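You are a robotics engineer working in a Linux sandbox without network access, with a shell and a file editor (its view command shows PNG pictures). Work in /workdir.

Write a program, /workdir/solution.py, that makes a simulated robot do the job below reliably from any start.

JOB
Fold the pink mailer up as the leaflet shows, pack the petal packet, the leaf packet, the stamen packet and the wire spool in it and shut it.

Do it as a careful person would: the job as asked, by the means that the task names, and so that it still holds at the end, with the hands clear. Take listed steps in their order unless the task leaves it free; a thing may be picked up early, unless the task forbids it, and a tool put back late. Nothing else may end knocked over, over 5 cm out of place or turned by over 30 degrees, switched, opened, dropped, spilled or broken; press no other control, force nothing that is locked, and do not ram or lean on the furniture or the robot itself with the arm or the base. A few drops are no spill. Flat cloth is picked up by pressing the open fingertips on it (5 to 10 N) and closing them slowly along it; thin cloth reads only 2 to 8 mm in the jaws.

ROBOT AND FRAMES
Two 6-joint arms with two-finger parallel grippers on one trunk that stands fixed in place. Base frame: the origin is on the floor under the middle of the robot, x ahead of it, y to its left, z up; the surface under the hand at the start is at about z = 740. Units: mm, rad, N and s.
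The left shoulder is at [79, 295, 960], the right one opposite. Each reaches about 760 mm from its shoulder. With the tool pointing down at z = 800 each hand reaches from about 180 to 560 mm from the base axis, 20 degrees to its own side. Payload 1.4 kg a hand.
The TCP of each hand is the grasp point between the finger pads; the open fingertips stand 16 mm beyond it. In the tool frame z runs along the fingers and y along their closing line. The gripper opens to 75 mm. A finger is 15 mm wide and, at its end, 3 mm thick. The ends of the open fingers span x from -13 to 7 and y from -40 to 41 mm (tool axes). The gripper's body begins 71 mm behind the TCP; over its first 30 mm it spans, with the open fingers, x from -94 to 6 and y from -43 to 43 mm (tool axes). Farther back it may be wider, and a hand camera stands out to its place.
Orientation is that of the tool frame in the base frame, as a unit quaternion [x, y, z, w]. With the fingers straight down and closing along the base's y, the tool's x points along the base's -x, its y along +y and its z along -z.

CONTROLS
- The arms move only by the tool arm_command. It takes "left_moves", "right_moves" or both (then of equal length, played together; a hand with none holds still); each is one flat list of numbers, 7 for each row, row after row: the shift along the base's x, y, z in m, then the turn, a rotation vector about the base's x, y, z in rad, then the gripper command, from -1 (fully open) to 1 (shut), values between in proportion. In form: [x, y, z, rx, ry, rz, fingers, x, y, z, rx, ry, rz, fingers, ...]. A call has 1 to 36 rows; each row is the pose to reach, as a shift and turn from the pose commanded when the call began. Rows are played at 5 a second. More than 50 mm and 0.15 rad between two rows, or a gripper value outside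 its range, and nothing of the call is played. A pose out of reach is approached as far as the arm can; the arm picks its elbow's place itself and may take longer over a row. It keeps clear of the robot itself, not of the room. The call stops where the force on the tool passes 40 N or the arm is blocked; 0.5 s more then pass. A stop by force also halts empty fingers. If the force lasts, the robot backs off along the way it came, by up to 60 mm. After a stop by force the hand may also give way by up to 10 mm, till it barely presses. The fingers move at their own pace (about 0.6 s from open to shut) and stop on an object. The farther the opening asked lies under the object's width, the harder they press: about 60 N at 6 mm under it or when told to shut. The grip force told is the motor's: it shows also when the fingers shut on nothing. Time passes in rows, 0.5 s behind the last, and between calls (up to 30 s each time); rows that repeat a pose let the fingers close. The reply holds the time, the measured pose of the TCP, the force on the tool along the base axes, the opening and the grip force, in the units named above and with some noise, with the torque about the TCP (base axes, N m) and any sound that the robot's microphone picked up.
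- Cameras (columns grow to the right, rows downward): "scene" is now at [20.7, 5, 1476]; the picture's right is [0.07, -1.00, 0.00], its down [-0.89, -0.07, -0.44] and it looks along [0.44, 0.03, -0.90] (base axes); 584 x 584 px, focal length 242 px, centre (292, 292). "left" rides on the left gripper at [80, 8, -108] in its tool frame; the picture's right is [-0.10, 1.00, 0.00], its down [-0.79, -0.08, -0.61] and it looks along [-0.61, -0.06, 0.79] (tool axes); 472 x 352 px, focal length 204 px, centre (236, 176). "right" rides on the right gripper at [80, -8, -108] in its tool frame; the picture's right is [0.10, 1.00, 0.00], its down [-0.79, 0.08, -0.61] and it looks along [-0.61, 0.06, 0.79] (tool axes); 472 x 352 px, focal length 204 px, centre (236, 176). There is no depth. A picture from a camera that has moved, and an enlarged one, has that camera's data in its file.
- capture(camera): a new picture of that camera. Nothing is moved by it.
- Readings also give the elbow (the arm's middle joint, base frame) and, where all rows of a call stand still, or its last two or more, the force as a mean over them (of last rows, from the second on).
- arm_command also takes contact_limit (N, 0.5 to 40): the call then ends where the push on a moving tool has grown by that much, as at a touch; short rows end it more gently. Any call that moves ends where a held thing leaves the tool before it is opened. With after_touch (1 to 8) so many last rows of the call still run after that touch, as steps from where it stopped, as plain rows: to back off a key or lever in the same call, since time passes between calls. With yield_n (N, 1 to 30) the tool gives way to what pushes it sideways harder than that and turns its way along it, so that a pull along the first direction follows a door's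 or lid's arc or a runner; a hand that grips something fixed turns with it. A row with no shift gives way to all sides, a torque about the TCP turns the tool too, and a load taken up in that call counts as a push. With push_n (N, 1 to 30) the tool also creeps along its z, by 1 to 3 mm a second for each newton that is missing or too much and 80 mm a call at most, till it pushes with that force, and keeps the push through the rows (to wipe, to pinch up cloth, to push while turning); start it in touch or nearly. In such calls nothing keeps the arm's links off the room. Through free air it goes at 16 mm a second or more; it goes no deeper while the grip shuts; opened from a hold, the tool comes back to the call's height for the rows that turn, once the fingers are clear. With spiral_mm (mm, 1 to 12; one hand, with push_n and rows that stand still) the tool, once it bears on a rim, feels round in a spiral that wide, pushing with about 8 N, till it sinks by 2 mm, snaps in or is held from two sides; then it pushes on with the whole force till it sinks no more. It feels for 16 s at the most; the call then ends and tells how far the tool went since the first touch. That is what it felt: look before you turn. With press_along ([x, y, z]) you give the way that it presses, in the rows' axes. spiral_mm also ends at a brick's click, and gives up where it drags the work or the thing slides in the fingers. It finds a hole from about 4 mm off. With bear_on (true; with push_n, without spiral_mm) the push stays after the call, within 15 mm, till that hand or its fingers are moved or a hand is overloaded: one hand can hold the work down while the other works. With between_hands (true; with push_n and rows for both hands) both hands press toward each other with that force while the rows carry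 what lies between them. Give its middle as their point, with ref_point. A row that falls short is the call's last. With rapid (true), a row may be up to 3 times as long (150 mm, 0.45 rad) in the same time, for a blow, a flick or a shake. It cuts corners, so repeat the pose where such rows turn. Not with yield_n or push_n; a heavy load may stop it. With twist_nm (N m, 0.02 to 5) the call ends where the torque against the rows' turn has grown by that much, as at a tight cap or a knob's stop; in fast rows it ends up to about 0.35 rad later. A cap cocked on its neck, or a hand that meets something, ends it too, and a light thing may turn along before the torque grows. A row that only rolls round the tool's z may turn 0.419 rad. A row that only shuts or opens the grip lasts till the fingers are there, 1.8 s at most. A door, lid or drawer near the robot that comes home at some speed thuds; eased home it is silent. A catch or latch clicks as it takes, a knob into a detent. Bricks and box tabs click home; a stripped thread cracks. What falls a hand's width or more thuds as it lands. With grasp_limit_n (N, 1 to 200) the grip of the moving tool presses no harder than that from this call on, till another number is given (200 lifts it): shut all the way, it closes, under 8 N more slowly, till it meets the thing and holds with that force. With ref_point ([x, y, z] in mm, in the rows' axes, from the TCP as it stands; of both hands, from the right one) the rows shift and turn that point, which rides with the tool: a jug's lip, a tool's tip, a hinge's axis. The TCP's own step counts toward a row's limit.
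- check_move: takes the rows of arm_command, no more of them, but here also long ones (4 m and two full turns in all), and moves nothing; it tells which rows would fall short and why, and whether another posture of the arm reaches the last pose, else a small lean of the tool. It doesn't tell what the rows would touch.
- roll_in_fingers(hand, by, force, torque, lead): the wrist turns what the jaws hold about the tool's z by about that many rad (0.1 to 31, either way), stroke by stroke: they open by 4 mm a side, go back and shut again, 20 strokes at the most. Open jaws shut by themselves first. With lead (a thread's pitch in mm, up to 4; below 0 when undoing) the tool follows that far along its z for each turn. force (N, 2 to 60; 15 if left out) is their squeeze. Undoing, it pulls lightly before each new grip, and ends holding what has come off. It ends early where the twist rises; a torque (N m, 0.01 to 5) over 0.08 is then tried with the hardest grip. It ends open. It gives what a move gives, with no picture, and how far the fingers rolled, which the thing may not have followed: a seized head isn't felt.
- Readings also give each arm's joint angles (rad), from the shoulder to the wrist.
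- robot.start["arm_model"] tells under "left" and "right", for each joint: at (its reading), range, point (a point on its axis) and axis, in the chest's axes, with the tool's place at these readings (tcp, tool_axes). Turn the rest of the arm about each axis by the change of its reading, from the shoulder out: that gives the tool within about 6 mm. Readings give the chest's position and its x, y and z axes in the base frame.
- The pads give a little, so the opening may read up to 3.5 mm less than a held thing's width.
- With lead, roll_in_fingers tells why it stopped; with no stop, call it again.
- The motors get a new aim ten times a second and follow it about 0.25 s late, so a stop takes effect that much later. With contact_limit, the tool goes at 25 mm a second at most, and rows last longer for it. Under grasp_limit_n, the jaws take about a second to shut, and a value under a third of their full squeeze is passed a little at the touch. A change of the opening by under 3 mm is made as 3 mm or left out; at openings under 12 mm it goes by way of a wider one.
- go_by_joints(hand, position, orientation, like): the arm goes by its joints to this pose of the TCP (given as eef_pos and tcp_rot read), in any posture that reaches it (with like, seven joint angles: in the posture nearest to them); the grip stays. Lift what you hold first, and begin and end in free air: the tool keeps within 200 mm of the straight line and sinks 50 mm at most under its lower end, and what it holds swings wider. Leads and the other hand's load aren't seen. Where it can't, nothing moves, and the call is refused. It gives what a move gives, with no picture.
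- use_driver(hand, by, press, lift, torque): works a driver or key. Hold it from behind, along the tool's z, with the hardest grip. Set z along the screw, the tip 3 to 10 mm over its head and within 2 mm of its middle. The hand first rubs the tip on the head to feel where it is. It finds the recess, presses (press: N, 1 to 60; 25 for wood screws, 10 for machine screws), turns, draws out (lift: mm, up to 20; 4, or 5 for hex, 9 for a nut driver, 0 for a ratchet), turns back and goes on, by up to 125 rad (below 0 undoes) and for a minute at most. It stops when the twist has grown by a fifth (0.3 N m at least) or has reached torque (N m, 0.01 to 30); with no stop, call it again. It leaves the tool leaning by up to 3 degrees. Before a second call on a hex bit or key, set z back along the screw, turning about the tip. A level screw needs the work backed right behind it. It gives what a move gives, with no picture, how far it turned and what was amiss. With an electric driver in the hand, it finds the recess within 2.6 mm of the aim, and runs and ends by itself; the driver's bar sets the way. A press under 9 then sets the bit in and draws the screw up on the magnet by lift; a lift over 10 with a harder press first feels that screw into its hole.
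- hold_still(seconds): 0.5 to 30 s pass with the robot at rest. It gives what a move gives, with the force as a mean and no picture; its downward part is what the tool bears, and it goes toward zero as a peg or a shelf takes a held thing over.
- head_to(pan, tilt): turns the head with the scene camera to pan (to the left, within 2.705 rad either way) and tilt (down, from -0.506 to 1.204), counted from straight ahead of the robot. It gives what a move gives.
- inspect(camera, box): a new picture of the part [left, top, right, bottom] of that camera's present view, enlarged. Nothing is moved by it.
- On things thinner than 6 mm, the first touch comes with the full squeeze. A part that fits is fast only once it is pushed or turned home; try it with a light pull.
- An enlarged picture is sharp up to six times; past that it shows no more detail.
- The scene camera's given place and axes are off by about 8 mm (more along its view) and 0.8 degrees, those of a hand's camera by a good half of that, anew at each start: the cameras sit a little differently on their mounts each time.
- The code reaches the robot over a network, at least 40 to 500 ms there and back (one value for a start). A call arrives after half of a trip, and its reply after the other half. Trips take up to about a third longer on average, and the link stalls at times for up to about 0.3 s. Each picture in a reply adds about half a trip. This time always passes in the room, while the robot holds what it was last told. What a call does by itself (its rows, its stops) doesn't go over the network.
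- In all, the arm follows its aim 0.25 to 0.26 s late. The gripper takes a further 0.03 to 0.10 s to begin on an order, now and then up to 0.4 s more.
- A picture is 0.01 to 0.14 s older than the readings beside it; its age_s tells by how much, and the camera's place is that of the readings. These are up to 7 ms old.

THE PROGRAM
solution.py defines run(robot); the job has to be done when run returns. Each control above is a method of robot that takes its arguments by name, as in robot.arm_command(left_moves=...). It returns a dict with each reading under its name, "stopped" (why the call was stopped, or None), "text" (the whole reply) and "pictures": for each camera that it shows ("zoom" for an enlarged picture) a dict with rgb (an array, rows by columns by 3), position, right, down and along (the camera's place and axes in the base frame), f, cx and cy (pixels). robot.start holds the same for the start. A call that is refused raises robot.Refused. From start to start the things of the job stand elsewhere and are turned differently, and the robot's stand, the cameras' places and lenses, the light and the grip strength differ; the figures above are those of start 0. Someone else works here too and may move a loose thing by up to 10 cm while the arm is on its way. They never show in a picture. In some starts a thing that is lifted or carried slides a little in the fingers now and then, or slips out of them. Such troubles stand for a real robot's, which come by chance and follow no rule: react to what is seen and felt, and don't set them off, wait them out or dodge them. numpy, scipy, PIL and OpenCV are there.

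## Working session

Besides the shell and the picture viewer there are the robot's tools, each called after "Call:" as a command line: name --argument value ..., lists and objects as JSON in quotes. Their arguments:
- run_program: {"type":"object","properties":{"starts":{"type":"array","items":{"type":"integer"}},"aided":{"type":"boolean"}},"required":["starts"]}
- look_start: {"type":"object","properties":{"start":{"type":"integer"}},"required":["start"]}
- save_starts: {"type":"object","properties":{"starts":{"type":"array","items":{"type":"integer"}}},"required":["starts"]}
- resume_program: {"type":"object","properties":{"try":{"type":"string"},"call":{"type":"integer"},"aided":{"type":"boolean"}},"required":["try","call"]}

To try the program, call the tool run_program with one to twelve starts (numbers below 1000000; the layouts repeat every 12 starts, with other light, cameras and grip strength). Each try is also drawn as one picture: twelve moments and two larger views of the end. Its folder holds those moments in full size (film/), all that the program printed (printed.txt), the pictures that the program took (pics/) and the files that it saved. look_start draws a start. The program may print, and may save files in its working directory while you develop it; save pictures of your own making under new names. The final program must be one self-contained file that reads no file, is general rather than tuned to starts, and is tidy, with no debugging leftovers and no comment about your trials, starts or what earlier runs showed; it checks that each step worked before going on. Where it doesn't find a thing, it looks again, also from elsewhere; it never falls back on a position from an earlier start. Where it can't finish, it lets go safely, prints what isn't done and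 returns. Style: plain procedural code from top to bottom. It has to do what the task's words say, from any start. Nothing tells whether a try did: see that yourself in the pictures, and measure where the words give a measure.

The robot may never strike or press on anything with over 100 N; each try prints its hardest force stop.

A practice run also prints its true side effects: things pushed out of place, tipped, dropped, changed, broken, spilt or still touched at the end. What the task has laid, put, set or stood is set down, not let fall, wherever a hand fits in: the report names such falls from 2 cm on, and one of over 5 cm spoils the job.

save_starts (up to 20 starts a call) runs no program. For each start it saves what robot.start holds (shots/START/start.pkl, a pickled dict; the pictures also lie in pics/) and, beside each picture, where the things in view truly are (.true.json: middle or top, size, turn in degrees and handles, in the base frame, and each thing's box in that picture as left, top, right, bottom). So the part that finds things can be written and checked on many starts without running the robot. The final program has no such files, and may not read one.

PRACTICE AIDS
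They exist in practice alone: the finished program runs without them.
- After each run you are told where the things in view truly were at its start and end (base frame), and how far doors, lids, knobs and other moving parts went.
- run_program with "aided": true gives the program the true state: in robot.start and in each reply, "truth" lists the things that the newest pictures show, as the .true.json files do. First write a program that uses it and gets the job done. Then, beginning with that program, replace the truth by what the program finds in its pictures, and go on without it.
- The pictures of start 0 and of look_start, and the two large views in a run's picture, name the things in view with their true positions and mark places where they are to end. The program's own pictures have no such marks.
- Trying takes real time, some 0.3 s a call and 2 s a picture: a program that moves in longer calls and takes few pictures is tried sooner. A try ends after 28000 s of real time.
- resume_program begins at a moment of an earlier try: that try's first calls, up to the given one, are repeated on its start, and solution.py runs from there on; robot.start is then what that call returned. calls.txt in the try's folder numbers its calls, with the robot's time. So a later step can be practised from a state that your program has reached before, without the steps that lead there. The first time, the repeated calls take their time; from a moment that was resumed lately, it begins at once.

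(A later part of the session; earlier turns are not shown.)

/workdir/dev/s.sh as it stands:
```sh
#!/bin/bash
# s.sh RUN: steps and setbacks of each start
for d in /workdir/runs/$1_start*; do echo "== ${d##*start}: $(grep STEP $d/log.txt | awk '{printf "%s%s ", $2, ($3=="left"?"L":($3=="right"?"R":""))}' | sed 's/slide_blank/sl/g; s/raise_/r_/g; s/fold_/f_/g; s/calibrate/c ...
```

```bash
cd /workdir; ls runs | tail -20; ls runs/073_start67; tail -80 runs/073_start67/log.txt | cut -c1-260
```

```text
068_start204
068_start205
068_start206
068_start207
068_start208
068_start209
068_start210
068_start211
073_start153
073_start158
073_start200
073_start201
073_start202
073_start203
073_start208
073_start60
073_start61
073_start63
073_start66
073_start67
calls.txt
film
film.png
log.txt
pics
printed.txt
rec.pkl
solution.py
  #448 take_panel:2 r(38,-56,35) e(0,0,1) g60.2 f5 | 
  #449 take_panel:3 r(37,-55,36) e(-1,2,2) g2.6 f3 | x=423
  #450 carry:2 r(39,-62,36) e(2,-4,-3) g2.6 f4 | x=415 y=-2
  #451 carry:4 r(34,-64,37) e(-3,-6,3) g2.6 f16 | x=400 y=-12 b=-9
  #452 fold_tuck:8 l(-64,42,197) e(-2,-0,-1) g61.1 f4 | 
  #453 fold_tuck:9 l(-64,44,195) e(-2,1,-3) g2.2 f3 | lid=-8 tuck=48
  #454 fold_tuck:11 l(-62,78,162) e(0,-0,-1) g2.2 f5 | lid=-18 tuck=108 x=403 b=-11
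  #455 wait | 
  #456 fold_tuck:13 l(-62,23,185) e(0,-1,-1) g2.2 f5 | lid=-2 tuck=67 tilt=2
  #457 fold_tuck:14 l(-106,-11,204) e(2,0,3) g40.3 f4 | lid=-5 tuck=64
  #458 carry:2 r(38,-58,37) e(1,-1,-2) g2.6 f4 | x=401
  #459 carry:4 r(34,-54,38) e(-3,4,4) g2.6 f11 | x=421 y=2 b=-1
  #460 fold_tuck:16 r(88,-63,104) e(-0,-0,1) g56.0 f3 | tilt=0
  #463 side_view:3 l(-215,-45,204) e(0,-3,-1) g74.9 f4 | 
LOOK #465 t=1121 F=90 K=90 lid=-2 tuck=42 LO=90 LS=81 LI=99 Lfe=90 Lbe=90 LW=-1 RO=90 RS=81 RI=99 Rfe=90 Rbe=90 RW=-10 x=421 u0.000 | ERR tuck-22 pein(-55,4,12,-4) lein(-1,8,11,-2) stin(41,22,11,1) wiin(44,-23,11,-81) ['petal packet', 'leaf packet', 'stamen pa
STEP fold_tuck
  #466 take_panel:2 r(39,-56,35) e(1,0,1) g59.8 f4 | 
  #467 take_panel:3 r(36,-54,35) e(-2,2,1) g2.6 f4 | x=424
  #468 carry:2 r(38,-60,37) e(1,-2,-2) g2.6 f5 | x=418 y=0
  #469 carry:4 r(34,-62,37) e(-2,-5,3) g2.6 f16 | x=402 y=-13 b=-9
  #470 fold_tuck:8 l(-64,42,197) e(-2,-1,-1) g61.1 f4 | 
  #471 fold_tuck:9 l(-64,44,197) e(-2,1,-1) g2.2 f4 | lid=-9 tuck=47
  #472 fold_tuck:11 l(-60,76,161) e(2,-2,-2) g2.2 f6 | lid=-18 tuck=108 x=405 b=-11
  #473 wait | 
  #474 fold_tuck:13 l(-61,23,187) e(1,-1,1) g2.2 f6 | lid=-3 tuck=68 tilt=2
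  #475 fold_tuck:14 l(-108,-11,202) e(0,0,2) g40.3 f3 | lid=-5 tuck=64
  #476 carry:2 r(38,-60,37) e(2,-2,-2) g2.6 f5 | x=402
  #477 carry:4 r(34,-54,38) e(-3,4,4) g2.6 f10 | x=422 y=1 b=-1
  #478 fold_tuck:16 r(88,-63,103) e(-0,0,-1) g56.3 f3 | tilt=0
  #481 side_view:3 l(-216,-44,203) e(-1,-2,-2) g74.9 f3 | 
LOOK #483 t=1181 F=90 K=90 lid=-4 tuck=43 LO=90 LS=81 LI=99 Lfe=90 Lbe=90 RO=90 RS=81 RI=99 Rfe=90 Rbe=90 RW=-10 x=422 u0.000 | ERR tuck-21 pein(-55,3,12,-4) lein(-0,7,11,-2) stin(41,22,11,1) wiin(45,-24,11,-80) ['petal packet', 'leaf packet', 'stamen packet',
STEP fold_tuck
  #484 take_panel:2 r(39,-56,36) e(1,1,2) g60.2 f4 | 
  #485 take_panel:3 r(36,-55,36) e(-2,2,2) g2.6 f3 | x=425
  #486 carry:2 r(39,-60,37) e(3,-2,-2) g2.6 f5 | x=418 y=-2
  #487 carry:4 r(35,-62,37) e(-2,-5,3) g2.6 f15 | x=401 y=-13 b=-9
  #488 fold_tuck:8 l(-63,42,196) e(-1,-2,-2) g59.5 f4 | 
  #489 fold_tuck:9 l(-63,43,195) e(-1,-1,-2) g2.2 f3 | lid=-9 tuck=48
  #490 fold_tuck:11 l(-61,78,161) e(1,0,-2) g2.2 f6 | lid=-19 tuck=109 x=404 b=-11
  #491 wait | 
  #492 fold_tuck:13 l(-62,24,186) e(0,-1,-0) g2.2 f4 | lid=-3 tuck=68 tilt=2
  #493 fold_tuck:14 l(-107,-10,203) e(1,1,3) g40.3 f4 | lid=-5 tuck=65
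  #494 carry:2 r(37,-56,37) e(0,1,-2) g2.6 f4 | 
  #495 carry:4 r(34,-54,38) e(-3,4,4) g2.6 f12 | x=423 y=1 b=-1
  #496 fold_tuck:16 r(87,-62,105) e(-1,1,1) g56.3 f3 | tilt=0
  #499 side_view:3 l(-216,-45,201) e(-1,-3,-4) g74.9 f3 | 
LOOK #501 t=1241 F=90 K=90 lid=-4 tuck=43 LO=90 LS=81 LI=99 Lfe=90 Lbe=90 RO=90 RS=81 RI=99 Rfe=90 Rbe=90 RW=-9 x=423 y=-1 u0.000 | ERR tuck-22 pein(-55,3,12,-4) lein(-1,8,11,-2) stin(40,23,11,0) wiin(44,-24,11,-81) ['petal packet', 'leaf packet', 'stamen pack
STEP fold_tuck
  #502 take_panel:2 r(38,-57,35) e(-0,-0,1) g60.2 f4 | 
  #503 take_panel:3 r(37,-55,35) e(-1,2,1) g2.6 f4 | x=425
  #504 carry:2 r(40,-63,36) e(3,-5,-3) g2.6 f4 | x=417 y=-3
  #505 carry:4 r(36,-62,37) e(-1,-4,3) g2.6 f15 | x=401 y=-14 b=-9
  #506 fold_tuck:8 l(-64,44,197) e(-2,-1,-1) g59.5 f4 | 
  #507 fold_tuck:9 l(-64,45,196) e(-2,-0,-2) g2.2 f4 | lid=-10 tuck=48
  #508 fold_tuck:11 l(-60,77,161) e(2,-1,-2) g2.2 f8 | lid=-19 tuck=109 x=404 b=-11
  #509 wait | 
  #510 fold_tuck:13 l(-62,24,186) e(0,-1,-0) g2.2 f4 | lid=-3 tuck=68 tilt=2
  #511 fold_tuck:14 l(-108,-11,204) e(0,0,3) g40.3 f3 | lid=-5 tuck=65
  #512 carry:2 r(40,-61,37) e(3,-4,-2) g2.6 f5 | x=400
  #513 carry:4 r(36,-56,37) e(-1,2,3) g2.6 f13 | x=420 y=0 b=-1
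  #514 fold_tuck:16 r(87,-61,103) e(-0,0,-0) g56.3 f3 | tilt=0
  #517 side_view:3 l(-216,-45,203) e(-1,-3,-2) g74.9 f3 | 
LOOK #519 t=1301 F=90 K=90 lid=-3 tuck=42 LO=90 LS=81 LI=99 Lfe=90 Lbe=90 LW=-2 RO=90 RS=81 RI=99 Rfe=90 Rbe=90 RW=-10 x=420 y=-1 b=-1 u0.000 | ERR tuck-23 pein(-55,2,12,-4) lein(-1,7,11,-2) stin(41,22,11,0) wiin(44,-25,11,-81) ['petal packet', 'leaf packet', 
STEP fold_tuck
  #520 take_panel:2 r(39,-57,34) e(1,-0,0) g60.2 f3 | 
  #521 take_panel:3 r(36,-54,35) e(-2,2,1) g2.6 f4 | x=423
  #522 carry:2 r(38,-59,37) e(2,-1,-2) g2.6 f5 | x=417 y=-3
  #523 carry:4 r(33,-62,37) e(-3,-4,3) g2.6 f15 | x=402 y=-13 b=-9
  #524 fold_tuck:8 l(-65,42,196) e(-3,-1,-3) g58.9 f5 | 
  #525 fold_tuck:9 l(-63,44,196) e(-1,1,-2) g2.2 f3 | lid=-9 tuck=48
  #526 fold_tuck:11 l(-61,77,160) e(1,-1,-3) g2.2 f7 | lid=-19 tuck=109 x=405 b=-11
  #527 wait | 
  #528 fold_tuck:13 l(-61,24,186) e(1,-0,0) g2.2 f4 | lid=-3 tuck=69 tilt=2
  #529 fold_tuck:14 l(-107,-11,204) e(1,0,3) g40.0 f4 | lid=-6 tuck=65
  #530 carry:2 r(39,-61,38) e(3,-4,-1) g2.6 f3 | x=400
  #531 carry:4 r(34,-55,38) e(-2,2,4) g2.6 f11 | x=421 y=-1 b=-1
  #532 fold_tuck:16 r(87,-63,104) e(0,-1,0) g56.0 f2 | tilt=0
  #535 side_view:3 l(-215,-44,203) e(0,-2,-2) g74.9 f4 | 
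LOOK #537 t=1361 F=90 K=90 lid=-4 tuck=42 LO=90 LS=81 LI=99 Lfe=90 Lbe=90 LW=-2 RO=90 RS=81 RI=99 Rfe=90 Rbe=90 RW=-10 x=421 y=-2 u0.000 | ERR tuck-23 pein(-55,0,12,-4) lein(-2,6,11,-2) stin(40,20,11,0) wiin(43,-27,11,-81) ['petal packet', 'leaf packet', 'stam
END t=1361 RI=99 RS=80 RO=90 Rfe=90 Rbe=90 F=90 RW=-10 K=90 lid=-7 Lfe=90 LO=90 LS=81 Lbe=90 LI=99 tuck=65 x=421 y=-1 b=-1 pein(-55,0,12,-4) lein(-2,6,11,-2) stin(40,20,11,0) wiin(43,-27,11,-81)
```

```bash
cd /workdir; wc -l src/p*.py; cat src/p5_main.py
```

```text
  366 src/p1_core.py
  441 src/p2_vision.py
  561 src/p3_steps.py
  124 src/p4_things.py
  162 src/p5_main.py
 1654 total
# ---------------------------------------------------------------- the job

def begin(robot):
    world.update({'robot': robot, 'reply': robot.start, 'scene': as_view(robot.start['pictures']['scene']),
                  'scene errors': np.zeros(6), 'creased': set(), 'clicks': Counter(), 'listening': None,
                  'tries': Counter(), 'things': {}, 'packed': [], 'calibrated': False, 'task': None})
    for h in HANDS:
        model = arm_model(robot.start['arm_model'][h])
        arms[h] = dict(read=model, true=model, errors=np.zeros(18), F=NONE, at=NONE, way=np.zeros(6))
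        take_stock(h)


def calibrate():
    """Bring the cameras and the arms into one frame, with the flat blank as their gauge."""
    clear_view()
    survey()
    calibrate_scene_camera()
    for h in HANDS:
        calibrate_arm(h)
    settle_frame()
    world['edge'], before = table_edge(), dict(mailer)
    look()
    if np.hypot(mailer['x'] - before['x'], mailer['y'] - before['y']) > 6:
        raise Setback('the blank was moved meanwhile')
    world['calibrated'] = True


def look():
    """See where the mailer is, how its creases stand and what lies in it."""
    stand_by()
    fixed = {name for h in filter(locked, HANDS)
             for name in ('front', 'back', h + ' front ear', h + ' back ear', *side_angles(h, 0, 0, 0))}
    for name in fixed:
        mailer[name] = 81 if 'top' in name else 99 if 'inner' in name else 90
    creases, expected = [name for name in PANELS if name in world['creased'] - fixed], dict(mailer)
    view = find_mailer(creases)
    if world['tries']['fold_ears', RIGHT] and min(mailer['front'], mailer['back']) < 25:
        raise Setback('the mailer does not stand as it should')
    if 'tuck' in creases:
        shape = {**mailer, **{name: expected[name] for name in creases}}
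        mailer.update(fit_shape([view, side_view()], shape, creases))
        stand_by(LEFT)
        if mailer['lid'] > 30 and min(mailer[h + ' wing'] for h in HANDS) > 78:
            world['creased'] -= {h + ' wing' for h in HANDS}
    elif all(map(locked, HANDS)):
        world['packed'] = [name for name in SIZES if in_box(view, name)]


def open_ears(h):
    """The ears of a side that are still to be pushed in; they have to stand nearly square for the side wall to rise.
    The push on the back ear may bend the front ear out again."""
    tries, names = world['tries'], [h + ' back ear', h + ' front ear']
    while names:
        fussy = mailer[h + ' outer'] < 30 and tries[names[0]] < 3 + tries['raise_side', h]
        if mailer[names[0]] < (77 if fussy else 60):
            break
        names.pop(0)
    return names


def side_step(h):
    """What is to be done next for a side wall that is not locked."""
    tries, outer = world['tries'], mailer[h + ' outer']
    if outer > 78 and world['task'] == ('fold_side', h):
        return press_side
    if min(local(on_panel(h + ' wing', -X * SIDE[h], 178)[0])[1] for X in (87, 140)) < 54:
        return right_lid
    if outer < 30:
        return raise_side
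    return fold_side if locked(OTHER[h]) or tries['right_lid', h] > tries['fold_side', h] else right_lid


def next_step():
    """The first step of the job that is still to do, or None, and its arguments."""
    if not world['calibrated']:
        return calibrate,
    unlocked = [h for h in (RIGHT, LEFT) if not locked(h)]
    if not world['tries']['fold_ears', RIGHT]:
        if not world['tries']['raise_front',]:
            find_things()
            for name, (x, y, _) in sorted(world['things'].items(), key=lambda thing: -abs(thing[1][1])):
                if abs(y) < 410:
                    return park, name
        if mailer['front'] < 28:
            return (raise_front,) if lies_at(*work_place('front')) else (slide_blank, *work_place('front'))
        if mailer['front'] < (70 if 'back' not in world['creased'] else 50):
            return fold_front,
        if mailer['back'] < 30:
            return raise_back,
        if mailer['back'] < 76:
            return (fold_back,) if lies_at(*work_place('back')) else (bring, 'back')
    for h in unlocked:
        if open_ears(h):
            return fold_ears, h, open_ears(h)
    if unlocked:
        return side_step(unlocked[0]), unlocked[0]
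    for name in SLOTS:
        if name not in world['packed']:
            find_things()
            if name not in world['things']:
                raise Setback(f'the {name} is not in view')
            place = world['things'][name]
            return pack if choose_grip(nearer_hand(place), name, place, *packing_grip(name)) else park, name
    if mailer['lid'] < 20 or min(mailer[h + ' wing'] for h in HANDS) < 70:
        return fold_tuck if mailer['tuck'] < 45 and mailer['lid'] < 20 else fold_wings,
    if mailer['lid'] + mailer['tuck'] < 160:
        if not lies_at(*work_place('lid'), off=35, askew=7):
            return draw_box,
        return tuck_in if mailer['lid'] < 58 else lift_lid,
    return press_lid if mailer['lid'] < 87 - 2 * world['tries']['press_lid',] else None,


def let_go():
    """After a setback: take the load off both arms, open the jaws a little and draw the hands back from the work.
    A hand that holds the card goes last."""
    for stage in range(4):
        for h in sorted(HANDS, key=lambda h: 0.8 < opening(h) < 5):
            low = arms[h]['p'][2] < TABLE + 170
            try:
                if stage in (0, 2):
                    aim_anew(h)
                elif stage == 1 and low:
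                    move({h: dict(g=min(opening(h) + 25, 75), n=4)})
                    move({h: dict(by=-70 * arms[h]['R'][:, 2] + 15 * UP, v=15)})
                elif stage == 3:
                    move({h: dict(by=50 * low * UP)})
                    stand_by(h)
            except (Setback, world['robot'].Refused) as setback:
                print(f'While the {h} hand drew back:', setback)


def report_undone():
    missing = [name for name in SIZES if name not in world['packed']]
    if not all(map(locked, HANDS)):
        print('Not done: the walls are not all folded and locked.')
    if missing:
        print('Not done: still to be packed are the', ', the '.join(missing) + '.')
    print('Not done: the mailer is not shut.')


def run(robot):
    begin(robot)
    setbacks = 0
    while setbacks < 12:
        try:
            if world['calibrated']:
                look()
            step, *arguments = next_step()
            if step is None:
                print('The mailer is folded, packed and shut.')
                return
            task = world['task'] = step.__name__, *arguments[:1]
            world['tries'][task] += 1
            if world['tries'][task] > (12 if task[0] == 'slide_blank' else 7):
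                break
            world['listening'] = None
            step(*arguments)
        except (Setback, robot.Refused) as setback:
            print('Setback:', setback)
            setbacks += 1
            let_go()
    report_undone()
```

```bash
cd /workdir; cat src/p2_vision.py; cat dev/lidv.py
```

```text
# ---------------------------------------------------------------- pictures

def as_view(picture):
    """A picture as its camera's data, its brightness, and how red and how blue it is against green."""
    rgb = np.log(cv2.GaussianBlur(picture['rgb'].astype(np.float32), (0, 0), 0.7) + 8)
    return dict(position=np.array(picture['position'], float), f=picture['f'], centre=vec(picture['cx'], picture['cy']),
                axes=np.column_stack([picture['right'], picture['down'], picture['along']]),
                bright=np.exp(rgb.max(2)), red=rgb[..., 0] - rgb[..., 1], blue=rgb[..., 2] - rgb[..., 1])


def project(view, points):
    """Column and row of points of the base frame, counted from the middle of the first pixel."""
    seen = (points - view['position']) @ view['axes']
    return view['centre'] - 0.5 + view['f'] * seen[..., :2] / np.maximum(seen[..., 2:], 1)


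def cast(view, pixels, z=TABLE):
    """The points at height z that these pixels show."""
    rays = np.insert((pixels + 0.5 - view['centre']) / view['f'], 2, 1, axis=-1) @ view['axes'].T
    return view['position'] + rays * (z - view['position'][2]) / rays[..., 2:]


def sample(image, pixels, outside=0.0):
    return map_coordinates(image, [pixels[..., 1], pixels[..., 0]], order=1, cval=outside)


def shifted(view, errors):
    return dict(view, position=view['position'] + errors[:3], axes=from_rotvec(errors[3:6]) @ view['axes'])


def scene_view(points):
    """A picture of the scene camera, enlarged to these points."""
    pixels = project(world['scene'], np.array(points))
    box = np.clip(np.r_[pixels.min(0), pixels.max(0) + 1], 0, np.tile(2 * world['scene']['centre'], 2))
    reply = world['robot'].inspect(camera='scene', box=[int(edge) for edge in box])
    return shifted(as_view(reply['pictures']['zoom']), world['scene errors'])


def hand_view(h):
    """A picture of a hand's camera, with the camera's place in the tool frame and the links' angles."""
    view, (p, R) = as_view(world['robot'].capture(camera=h)['pictures'][h]), pose(arms[h]['read'], motor_angles(h))
    return dict(view, position=(view['position'] - p) @ R, axes=R.T @ view['axes'], q=link_angles(h))


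def placed(view, model, errors):
    """A hand_view() with the camera's place in the base frame."""
    p, R = pose(model, view['q'])
    return dict(view, position=p + R @ (view['position'] + errors[6:9]),
                axes=R @ from_rotvec(errors[9:12]) @ view['axes'])


def over_table(view, far):
    """The mask of a picture's part that shows the room in front of the robot, up to x = far."""
    x, y, _ = cast(view, np.indices(view['red'].shape)[::-1].T).T
    return (x > 150) & (x < far) & (abs(y) < 500)


def learn_colours(views):
    """Redness and blueness of the card and of the table's wood, as this camera has them."""
    red, blue, bright = np.hstack([np.array([view['red'], view['blue'], view['bright']])[:, over_table(view, 640)]
                                   for view in views])
    colours, lit = np.column_stack([red, blue]), (bright > 90) & (red < 0.7) & (abs(blue) < 1)
    wood = np.median(colours[lit & (blue < -0.15)], axis=0)
    return np.median(colours[lit & (blue > wood[1] + 0.22) & (red + np.maximum(blue, 0) > 0.14)], axis=0), wood


def card_and_wood(view, colours):
    """Masks of what has the card's colour, also where it is overexposed, and of what has the wood's."""
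    card, wood = colours
    red, blue, bright = view['red'], view['blue'], view['bright']
    bluer = blue > (card[1] + wood[1]) / 2
    pink = (red > min(card[0] * 0.55, card[0] - 0.125)) & (red < card[0] + 0.45)
    pink |= (bright > 252) & (red + blue > card.sum() * 0.3)
    return pink & bluer & (bright > 22), ~bluer & (red > wood[0] - 0.16) & (bright > 50)


def largest(mask):
    _, labels, stats, _ = cv2.connectedComponentsWithStats(np.uint8(mask))
    return labels == 1 + np.argmax(np.r_[stats[1:, cv2.CC_STAT_AREA], 0])


def square(size):
    return np.ones((int(size) | 1,) * 2, np.uint8)


# ---------------------------------------------------------------- the mailer in a picture

def number_blank():
    """A map of the flat blank, a pixel a mm, that holds each panel's number; its origin is at (300, 300)."""
    numbers = np.full((600, 600), -1, np.int16)
    for number, (*_, outline) in enumerate(PANELS.values()):
        cv2.fillPoly(numbers, [np.int32(np.round(np.array(outline) + 300))], number)
    return numbers


def trace_cut_edges():
    """Points 4 mm apart on the blank's cut edges: their panels' numbers, places, outward normals, and whether
    they lie on the outline rather than in a slit."""
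    found = []
    for number, (*_, outline) in enumerate(PANELS.values()):
        for a, b in zip(np.array(outline), np.roll(outline, -1, axis=0)):
            length = norm(b - a)
            for t in np.arange(2, length - 1.9, 4) / length:
                point, out = a + (b - a) * t, vec(b[1] - a[1], a[0] - b[0]) / length
                free = [BLANK[tuple(np.int32(np.round(point + out * gap + 300))[::-1])] < 0 for gap in (1.6, 6)]
                if free[0]:
                    found.append((number, (*point, 0), (*out, 0), free[1]))
    return [np.array(column) for column in zip(*found)]


BLANK = number_blank()
EDGE_PANELS, EDGE_POINTS, EDGE_NORMALS, ON_OUTLINE = trace_cut_edges()
OUTLINES = [np.insert(np.array(outline, float), 2, 0, axis=1) for *_, outline in PANELS.values()]


def mark_card(view, colours=None):
    """Add maps of the card's faces (1, else -1, and 0 where the background may look the same), of contours, and of
    cut edges, which show as thin pale lines. Colours are given for the picture of a hand's camera, in which the
    leaflet behind the box may look pink."""
    mm = view['f'] / norm(vec(420, 0, TABLE + 60) - view['position'])
    if colours:
        was_pink, was_pale = 1.0 * ~over_table(view, world['edge'] + 480), 1
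    else:
        colours, first = world['colours'], world['first view']
        scale = view['f'] / first['f']
        enlarge = np.c_[scale * np.eye(2), view['centre'] - 0.5 - scale * (first['centre'] - 0.5)]
        was_pink, was_pale = (cv2.warpAffine(first[key], enlarge, view['red'].shape[::-1]) for key in ('pink', 'pale'))
    pink, wood = card_and_wood(view, colours)
    faces = np.select([pink, ~wood & (view['bright'] > 245)], [1 - was_pink, 1 - was_pale], -1).astype(np.float32)
    pale = np.clip((colours[0][0] - view['red']) / max(0.7 * colours[0][0], 0.17), 0, 1)
    lines = cv2.morphologyEx(pale, cv2.MORPH_TOPHAT, square(7 * mm))
    slope = np.hypot(*np.gradient(np.log(view['bright']))) + np.hypot(*np.gradient(view['blue']))
    return dict(view, mm=mm, faces=faces, lines=cv2.GaussianBlur(lines, (0, 0), mm),
                contours=cv2.GaussianBlur(np.minimum(slope * 8, 1), (0, 0), mm))


def silhouette(view, poses):
    mask = np.zeros(view['faces'].shape, np.uint8)
    for outline, (R, t) in zip(OUTLINES, poses.values()):
        face = 1.5 * np.sign((view['position'] - t) @ R[:, 2]) * UP
        cv2.fillPoly(mask, [np.int32(8 * project(view, (outline + face) @ R.T + t))], 1, shift=3)
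    return mask


def likeness(view, shape):
    """How well a mailer of this shape explains a picture: about the mm² of card that it accounts for."""
    poses = panel_poses(shape)
    mask = silhouette(view, poses)
    faces = cv2.mean(view['faces'], mask)[0] * cv2.countNonZero(mask) / view['mm'] ** 2

    R, t = (np.array(part) for part in zip(*poses.values()))
    eyes = np.einsum('pi,pij->pj', view['position'] - t, R)
    near = 1.5 * np.sign(eyes) * UP
    rays = eyes[EDGE_PANELS] - EDGE_POINTS
    rays /= norm(rays)[:, None]
    facing, length = (rays * EDGE_NORMALS).sum(1), np.hypot((rays * EDGE_NORMALS).sum(1), rays[:, 2])
    points = EDGE_POINTS + near[EDGE_PANELS] * (facing < 0.2)[:, None]
    points = np.einsum('nij,nj->ni', R[EDGE_PANELS], points) + t[EDGE_PANELS]
    flat = (points[None] - t[:, None]) @ R
    part = flat[..., 2:] / (flat[..., 2:] - eyes[:, None, 2:] + 1e-9)
    through = np.clip(flat + (eyes[:, None] - flat) * part + 300.5, 0, 599).astype(int)
    hidden = ((BLANK[through[..., 1], through[..., 0]] == np.arange(len(R))[:, None]) & (part[..., 0] > 0.003)).any(0)
    pixels = project(view, points)
    return faces + ~hidden @ (40 * facing * (facing > 0.2) * (sample(view['lines'], pixels) - 0.15)
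                              + 12 * length * (sample(view['contours'], pixels) - 0.3))


def fit_shape(views, shape, creases):
    """Change a shape's place and the angles of these creases till it explains the pictures best.
    Where they tell little, as of a wing in the box, a crease keeps its angle."""
    expected = {name: shape[name] for name in creases}
    trust = {name: 30 if 'wing' in name and angle > 70 else 5 for name, angle in expected.items()}
    least = {name: -20 if name in ('lid', 'tuck') else -45 for name in creases}
    most = {name: 115 if 'inner' in name else 93 if name == 'lid' else 102 for name in creases}
    slides = [{'x': 1}, {'y': 1}, {'bearing': 0.5}]
    folds = [{name: 1} for name in creases]
    pairs = [{'back': 1, 'lid': -1.3}, {'lid': 1, 'tuck': -2}]
    pairs += [{h + ' outer': 1, h + other: -2} for h in HANDS for other in (' top', ' inner')]
    folds += [pair for pair in pairs if set(pair) <= set(creases)]

    def best_of(way, sizes):
        trials = [{**shape, **{key: shape[key] + size * part for key, part in way.items()}} for size in sizes]
        return max((trial for trial in trials if all(least[name] < trial[name] < most[name] for name in creases)),
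                   default=shape, key=lambda trial: sum(likeness(view, trial) for view in views) - sum(
                       trust[name] * min(abs(trial[name] - angle), 30) for name, angle in expected.items()))

    for reach, ways in ((16, slides), (6, slides), (2, slides), (None, folds), (2, slides + folds), (None, folds),
                        (1, slides + folds), (0.5, slides + folds)):
        for _ in range(8 if reach else 1):
            before = shape
            for way in ways:
                shape = best_of(way, (0, -reach, reach) if reach else np.arange(-120, 121, 3))
            if shape == before:
                break
    return shape


def unexplained(view, shape):
    """The share of the card in a picture that lies outside a shape."""
    card = largest(cv2.morphologyEx(np.uint8(view['faces'] > 0), cv2.MORPH_OPEN, square(5)))
    return 1 - cv2.dilate(silhouette(view, panel_poses(shape)), square(4 * view['mm']))[card].mean() if card.any() else 1


def search(view, shapes):
    """The place, anywhere in a picture, at which one of these shapes fits best."""
    def middle(mask):
        return cast(view, np.argwhere(mask)[:, ::-1].mean(0), TABLE + 20)

    card = largest(cv2.morphologyEx(np.uint8((view['faces'] > 0) & over_table(view, 800)), cv2.MORPH_OPEN, square(3)))
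    if not card.any():
        raise Setback('the mailer is not in view')
    guesses = [dict(shape, x=420, y=0, bearing=bearing) for shape in shapes for bearing in range(-180, 180, 6)]
    for guess in guesses:
        guess['x'], guess['y'], _ = (420, 0, 0) + middle(card) - middle(silhouette(view, panel_poses(guess)))
    return fit_shape([view], max(guesses, key=lambda guess: likeness(view, guess)), [])


def mark_outside(view, colours):
    """Add a map of how many pixels each one lies outside the card (inside: below 0), and of where that is sure."""
    card, wood = card_and_wood(view, colours)
    card = largest(cv2.morphologyEx(np.uint8(card), cv2.MORPH_OPEN, square(3)))
    wood = cv2.morphologyEx(np.uint8(wood), cv2.MORPH_OPEN, square(5)) > 0
    to_card, to_wood = (cv2.distanceTransform(np.uint8(~mask), cv2.DIST_L2, cv2.DIST_MASK_PRECISE)
                        for mask in (card, wood))
    hidden = cv2.morphologyEx(np.uint8(~card & ~wood), cv2.MORPH_OPEN, square(5))
    hidden[[0, -1]] = hidden[:, [0, -1]] = 1
    return dict(view, outside=cv2.GaussianBlur(to_card - to_wood, (0, 0), 1), sure=1.0 - cv2.dilate(hidden, square(9)))


def outline_pixels(view, shape):
    """Where the flat blank's outline lies in a picture; of an edge that faces the camera its foot shows."""
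    R, t = panel_poses(shape)['floor']
    points, normals = EDGE_POINTS[ON_OUTLINE] @ R.T + t, EDGE_NORMALS[ON_OUTLINE] @ R.T
    points[:, 2] += np.where(((view['position'] - points) * normals).sum(1) > 0, -0.8, 1.5)
    return project(view, points)


def fit_outline(views, pixels_of, spreads):
    """The errors, of about these spreads, with which pixels_of(errors) lie on the blank's outline in all views,
    and the share of the outline that then does."""
    errors = np.zeros(len(spreads))
    for tolerance in (20, 10, 5, 2.5, 1.5, 1.2):
        seen = [sample(view['sure'], pixels) > 0.5 for view, pixels in zip(views, pixels_of(errors))]

        def misfit(scaled):
            found = np.concatenate([sample(view['outside'], np.clip(pixels[use], 0, vec(*view['sure'].shape[::-1]) - 1))
                                    for view, pixels, use in zip(views, pixels_of(scaled * spreads), seen)])
            return np.r_[found / np.hypot(1, found / tolerance) / 4, scaled]

        fit = least_squares(misfit, errors / spreads + 1e-3, diff_step=1e-2, max_nfev=8)
        errors = fit.x * spreads
    misses = fit.fun[:-len(spreads)]
    return errors, np.sum(abs(misses) < 0.25) / max(len(misses), 100)


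# ---------------------------------------------------------------- the things to pack in a picture

SIZES = {'petal packet': (64, 46, 18), 'leaf packet': (60, 36, 17), 'stamen packet': (50, 30, 17),
         'wire spool': (40, 40, 17)}


def coloured_patches(view, name, colours, near=None):
    """The hulls of the patches in a thing's colour that lie over the table, or near a place, the largest first."""
    red, blue = view['red'] - colours[1][0], view['blue'] - colours[1][1]
    mask = {'petal packet': (red > 0.55) & (blue > 0.15), 'leaf packet': (red < -0.35) & (blue < 0.05),
            'stamen packet': (red > -0.25) & (blue < -0.5), 'wire spool': (red < -0.38) & (blue > 0.55)}[name]
    mask = cv2.morphologyEx(np.uint8(mask & (view['bright'] > 35)), cv2.MORPH_CLOSE, square(5))
    patches = []
    for blob in cv2.findContours(mask, cv2.RETR_EXTERNAL, cv2.CHAIN_APPROX_NONE)[0]:
        hull = np.float32(cv2.convexHull(blob))
        outline = cast(view, hull[:, 0], TABLE + 10)
        area, (x, y, _) = cv2.contourArea(np.float32(outline[:, :2])), outline.mean(0)
        if (60 < area < 7000 and world['edge'] - 30 < x < world['edge'] + 520 and abs(y) < 610
                and (near is None or norm(near[:2] - (x, y)) < 135)):
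            patches.append((area, hull))
    return [hull for _, hull in sorted(patches, key=lambda patch: -patch[0])[:3]]


def coloured_corners(size, place):
    """Corners of a thing's coloured part: the whole of a packet, the round label of the spool."""
    length, width, height = size
    if length == width:
        corners = [16.5 * level(angle) + height * UP for angle in range(0, 360, 30)]
    else:
        corners = [(X * length / 2, Y * width / 2, Z * height) for X in (-1, 1) for Y in (-1, 1) for Z in (0, 1)]
    return np.array(corners) @ turn(UP, place[2]).T + (*place[:2], TABLE)


def find_thing(view, name, colours, near=None):
    """A thing's x, y and the bearing of its long side, or None if the picture does not show it whole.
    A packet may also stand on its edge."""
    length, width, height = SIZES[name]
    sizes = [(length, width, height)] + [(length, height, width)] * (length > width)
    for size, hull in product(sizes, coloured_patches(view, name, colours, near)):
        def overlap(place):
            outline = cv2.convexHull(np.float32(project(view, coloured_corners(size, place))))
            common = cv2.intersectConvexConvex(hull, outline)[0]
            return common / (cv2.contourArea(hull) + cv2.contourArea(outline) - common)

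        x, y, _ = cast(view, hull[:, 0], TABLE + 10).mean(0)
        place = max((vec(x, y, bearing) for bearing in range(0, 180, 15)), key=overlap)
        for step in (6, 6, 3, 3, 1.5, 1.5, 0.7, 0.4):
            for way in np.diag([1, 1, 2]):
                place = max((place + way * step * k for k in (0, -1, 1)), key=overlap)
        if overlap(place) > 0.6:
            return place
    return None


# ---------------------------------------------------------------- looking round

def table_view():
    return scene_view([(x, y, TABLE) for x in (140, 900) for y in (-640, 640)])


def mailer_view():
    """A picture of the mailer as it is expected to be, with a margin."""
    corners = np.vstack([outline @ R.T + t for outline, (R, t) in zip(OUTLINES, panel_poses(mailer).values())])
    return scene_view(np.vstack([corners + 50 * way for way in COMPASS]))


def locate(name, overview):
    """find_thing() in pictures enlarged to the patches of the thing's colour in an overview."""
    for hull in coloured_patches(overview, name, world['colours']):
        spot = cast(overview, hull[:, 0], TABLE + 10).mean(0)
        place = find_thing(scene_view(spot + 110 * COMPASS), name, world['colours'], spot)
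        if place is not None:
            return place
    return None


def seen_from_hand(h, name, near=None):
    return find_thing(placed(hand_view(h), arms[h]['true'], arms[h]['errors']), name, arms[h]['colours'], near)


def survey():
    """Learn the colours, the table's extent and the background, and find the flat blank."""
    world['scene errors'] = np.zeros(6)
    view = world['first view'] = table_view()
    world['colours'] = learn_colours([view])
    pink, wood = card_and_wood(view, world['colours'])
    blank = largest(cv2.morphologyEx(np.uint8(pink & over_table(view, 780)), cv2.MORPH_OPEN, square(5)))
    apart = cv2.dilate(np.uint8(blank), square(7)) == 0
    view['pink'], view['pale'] = (cv2.dilate(np.float32(mask & apart), square(3))
                                  for mask in (pink, ~wood & (view['bright'] > 150)))
    view['table'] = np.float32(blank | wood & (view['bright'] > 0.6 * np.median(view['bright'][wood])))
    mailer.update(search(mark_card(view), [{name: 0 for name in PANELS if name != 'floor'}]))


def find_mailer(creases):
    """Fit the mailer's place and these creases to a new picture, which is returned. If the mailer is not as
    expected, it is searched for on the whole table, also in the shape that it was last seen in."""
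    for again in (False, True):
        if again:
            mailer.update(search(mark_card(table_view()), [mailer, world['last seen']]))
        view = mark_card(mailer_view())
        mailer.update(fit_shape([view], dict(mailer), creases))
        if unexplained(view, mailer) < 0.04:
            break
    world['last seen'] = dict(mailer)
    return view


def side_view():
    """A picture of the box from the left, where the angles of its lid and tuck flap show."""
    p = vec(min(mailer['x'] - 40, 480), mailer['y'] + 215, TABLE + 205)
    move({LEFT: [dict(p=p, R=tool(90, 90, 68), g=75, swing=True), dict(n=1)]}, speed=40)
    return mark_card(placed(hand_view(LEFT), arms[LEFT]['true'], arms[LEFT]['errors']), arms[LEFT]['colours'])


def on_table(places):
    view = world['first view']
    return sample(view['table'], project(view, np.insert(np.array(places, float), 2, TABLE, axis=1))) > 0.5


def table_edge():
    """The x of the table's near edge."""
    rows = np.arange(150, 400, 5)
    shares = [on_table([(x, y) for y in range(-300, 301, 10)]).mean() for x in rows]
    return rows[np.argmin(np.cumsum(np.array(shares) - 0.6))]


def calibrate_scene_camera():
    """Fit the scene camera's mount, and the flat blank's place, to the blank's outline."""
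    view = mark_outside(mailer_view(), world['colours'])

    def blank(errors):
        return {**mailer, **{key: mailer[key] + error for key, error in zip(('x', 'y', 'bearing'), errors[6:])}}

    errors, share = fit_outline([view], lambda errors: [outline_pixels(shifted(view, errors), blank(errors))],
                                vec(8, 8, 12, 0.014, 0.014, 0.014, 40, 40, 5))
    if share < 0.6:
        raise Setback('the flat mailer was not found')
    world['scene errors'] = errors[:6]
    world['first view'] = shifted(world['first view'], errors)
    mailer.update(blank(errors))
    world['last seen'] = dict(mailer)


def calibrate_arm(h):
    """Look at the flat blank from many poses, and fit the arm's errors to those pictures."""
    chance, poses = np.random.default_rng(len(h)), []
    while len(poses) < 12:
        roll = -30 * SIDE[h] + chance.uniform(-100, 100)
        p = vec(390, (at(0, 40)[1] + 80 * SIDE[h]) / 2, TABLE) + chance.uniform((-70, -100, 50), (90, 100, 100))
        R = from_rotvec(chance.uniform(-0.65, 0.65, 3) * (1, 1, 0)) @ tool(roll)
        if within_reach(h, p, R, floor=70) and (p + HULL @ R.T)[:, 0].max() < 580:
            poses.append((roll, p, R))
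    views = []
    for _, p, R in sorted(poses, key=lambda entry: entry[0]):
        move({h: [dict(p=p + 15 * UP, R=R, g=0, swing=True), dict(p=p, n=2), dict(n=1)]}, speed=42)
        views.append(hand_view(h))
    stand_by(h)
    colours = learn_colours([placed(view, arms[h]['read'], np.zeros(18)) for view in views])
    views = [mark_outside(view, colours) for view in views]

    def pixels_of(errors):
        model = corrected(arms[h]['read'], errors)
        return [outline_pixels(placed(view, model, errors), mailer) for view in views]

    errors, share = fit_outline(views, pixels_of, np.repeat([0.03, 0.07, 5, 0.008, 20, 0.03], 3))
    if share < 0.7:
        raise Setback(f'the {h} hand did not see the mailer where it was expected')
    arms[h].update(true=corrected(arms[h]['read'], errors), errors=errors, colours=colours)
    arms[h]['p'], arms[h]['R'] = pose(arms[h]['true'], arms[h]['q'])


def settle_frame():
    """Shift the common frame, so far the scene camera's, along the table to where the arms' readings have it."""
    shift = NONE
    for h in HANDS:
        p, R = vec(420, 0, TABLE + 40), tool()
        shift = shift + (pose(arms[h]['read'], posture(h, p, R)[0])[0] - p) * (0.5, 0.5, 0)
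    for arm in arms.values():
        arm['errors'][12:15] += shift
        arm.update(true=corrected(arm['read'], arm['errors']), p=arm['p'] + shift)
    world['scene errors'][:3] += shift
    world['first view']['position'] += shift
    mailer['x'], mailer['y'], _ = at(0, 0) + shift


exec(open('dev/rp.py').read())
import base64,zlib
from multiprocessing import Pool
cv2.setNumThreads(1)
r=Fake(); r.start=pickle.load(open('shots/0/start.pkl','rb')); begin(r)
for h in HANDS:
    v=as_view(r.start['pictures'][h]); p,R=pose(arms[h]['read'],motor_angles(h)); R_[h]=((v['position']-p)@R,R.T@v['axes'])
def recs(run):
    d=pickle.load(open('/workdir/runs/%s/rec.pkl'%run,'rb')); fs=sorted(glob.glob('/workdir/runs/%s/pics/*.json'%run),key=lambda f:int(f.split('/')[-1].split('_')[0]))
    metas=[(f,json.load(open(f))) for f in fs]; j=0
    for r in d['rec']:
        while not(abs(metas[j][1]['f']-r['pic']['f'])<.01 and abs(metas[j][1]['cx']-r['pic']['cx'])<.01 and np.allclose(metas[j][1]['position'],r['pic']['position'],atol=.2)): j+=1
        r['file']=metas[j][0][:-5]; j+=1
    return d
def state(d,call): return pickle.loads(zlib.decompress(base64.b85decode(d['states'][call])))
def one(run):
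    d=recs(run); out=[]; calls=sorted(d['states'])
    for i,r in enumerate(d['rec']):
        if r['by']!='side_view': continue
        z=d['rec'][i-1]; c=min([c for c in calls if c>=r['call']],default=None)
        if c is None: continue
        s=state(d,c); prev=state(d,max(k for k in calls if k<r['call'])); world.update(s['world'])
        for k in('pink','pale','table'): world['first view'][k]=np.float32(world['first view'][k])
        A=s['arms'][LEFT]; arms[LEFT].update(A,true=corrected(A['read'],A['errors']))
        creases=[n for n in('lid','tuck','left wing','right wing') if n in prev['world']['creased']|s['world']['creased']]
        mailer.clear(); mailer.update(r['mailer']); v=mark_card(zview(z['file'])); sv=mark_card(placed(hview(LEFT,r['file']),arms[LEFT]['true'],A['errors']),A['colours'])
        f=fit_shape([v,sv],{**mailer,**{n:z['mailer'][n] for n in creases}},creases); t=r['truth']; o=s['mailer']
        out.append((run,r['call'],t['lid'],t['tuck'],o['lid']-t['lid'],o['tuck']-t['tuck'],f['lid']-t['lid'],f['tuck']-t['tuck'],f['x']-o['x'],z['file'],r['file']))
    return out
if __name__=='__main__':
    runs=[d[5:] for p in sys.argv[1:] for d in sorted(glob.glob('runs/%s*'%p))]
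    R=sum(Pool(2).map(one,runs,1),[]); pickle.dump(R,open('dev/lidv.pkl','wb'))
    A=np.array([r[2:9] for r in R])
    for lo,hi in((-30,20),(20,75),(75,100)):
        B=A[(A[:,0]>lo)&(A[:,0]<=hi)]; print(lo,hi,len(B),'mean',B.mean(0),'sd',B.std(0),'max',abs(B).max(0))
    for r in R:
        if max(abs(r[6]),abs(r[7])/2)>5: print(*[x if isinstance(x,str) else round(x) for x in r[:9]])
```

```bash
cd /workdir; ls runs/073_start67/pics | tail -12; dev/s.sh 073 | cut -c1-220 | tail -40
```

```text
556_zoom.json
556_zoom.png
558_left.json
558_left.png
575_zoom.json
575_zoom.png
577_left.json
577_left.png
593_zoom.json
593_zoom.png
596_left.json
596_left.png
== 153: cal park park park park sl STD r_sideL f_sideL press_sideL 4pack f_tuck f_tuck f_wings tuck_in press_lid 
== 158: cal park park sl sl sl sl sl sl STD r_sideL f_sideL 4pack f_tuck f_wings tuck_in 
== 200: cal park park sl r_front sl STD press_sideR r_sideL f_sideL press_sideL pack pack pack park pack f_tuck f_wings tuck_in press_lid 
  #431 tuck_in:17 r(-19,-34,88) e(1,3,3) g33.0 f2 | tuck=115 lid=66	SETBACK stopped in row 12 (right hand): the held thing left the tool
== 201: cal park park park park sl r_front STD press_sideR r_sideL f_sideL 4pack f_tuck f_wings tuck_in 
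== 202: cal park park park park sl sl sl sl sl sl sl sl sl sl sl sl STD press_sideR r_sideL f_sideL 4pack f_tuck f_wings tuck_in 
== 203: cal park park park park sl STD press_sideR r_sideL f_sideL press_sideL 4pack f_tuck f_wings tuck_in 
== 208: cal park park park sl sl sl r_front r_front STD right_lidR f_sideR r_sideL f_sideL press_sideL 4pack f_tuck f_wings tuck_in 
== 60: cal park park park park sl sl STD r_sideL f_sideL 4pack f_tuck f_wings tuck_in 
== 61: cal park park park park sl r_front STD press_sideR r_sideL f_sideL press_sideL 4pack f_tuck f_wings tuck_in press_lid press_lid 
  #143 get_under_front:12 r(79,-88,2) e(-1,-6,-8) g59.8 f5 | 	SETBACK stopped in row 3 (right hand): the force on the tool passed its limit at 40 N 
== 63: cal park park park park sl sl sl sl sl sl STD r_sideL f_sideL 4pack f_tuck f_wings tuck_in 
== 66: cal park park park park sl sl sl STD r_sideL f_sideL press_sideL 4pack f_tuck f_wings tuck_in 
== 67: cal park park park park sl sl STD press_sideR r_sideL f_sideL press_sideL 4pack f_tuck f_tuck f_tuck f_tuck f_tuck f_tuck f_tuck 
  #331 pinch_side:3 l(-93,-10,24) e(2,-2,-3) g8.6 f2 ff40 | LS=71	SETBACK stopped in row 5 (right hand): the force on the tool passed its limit at 40 N 
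```

```bash
cd /workdir; python3 dev/mont.py 073_start67 2 600 593 596; cat dev/mont.py | head -30
```

```text
/workdir/runs/073_start67 2
import sys,glob,os
from PIL import Image,ImageDraw
# mont.py RUN cols size [ids or pattern...]
run=sys.argv[1]
d=sorted(glob.glob('/workdir/runs/*'))[-1] if run=='last' else glob.glob(f'/workdir/runs/{run}*')[0]
cols=int(sys.argv[2]); sz=int(sys.argv[3])
fs=[f for f in sorted(glob.glob(d+'/pics/*.png')) if not os.path.basename(f).startswith('000')]
a=sys.argv[4:]
if a:
    if ':' in a[0]:
        i,j=a[0].split(':'); fs=fs[int(i) if i else None:int(j) if j else None]
    else: fs=[f for f in fs if any((x.isdigit() and int(os.path.basename(f).split('_')[0])==int(x)) or (not x.isdigit() and x in f) for x in a)]
rows=(len(fs)+cols-1)//cols
W=Image.new('RGB',(cols*sz,rows*sz))
for i,f in enumerate(fs):
    m=Image.open(f).convert('RGB'); k=sz/max(m.size); m=m.resize((int(m.size[0]*k),int(m.size[1]*k)),Image.LANCZOS)
    ImageDraw.Draw(m).text((3,3),os.path.basename(f)[:-4],fill=(255,255,0))
    W.paste(m,((i%cols)*sz,(i//cols)*sz))
W.save('/workdir/v.png'); print(d,len(fs))
```

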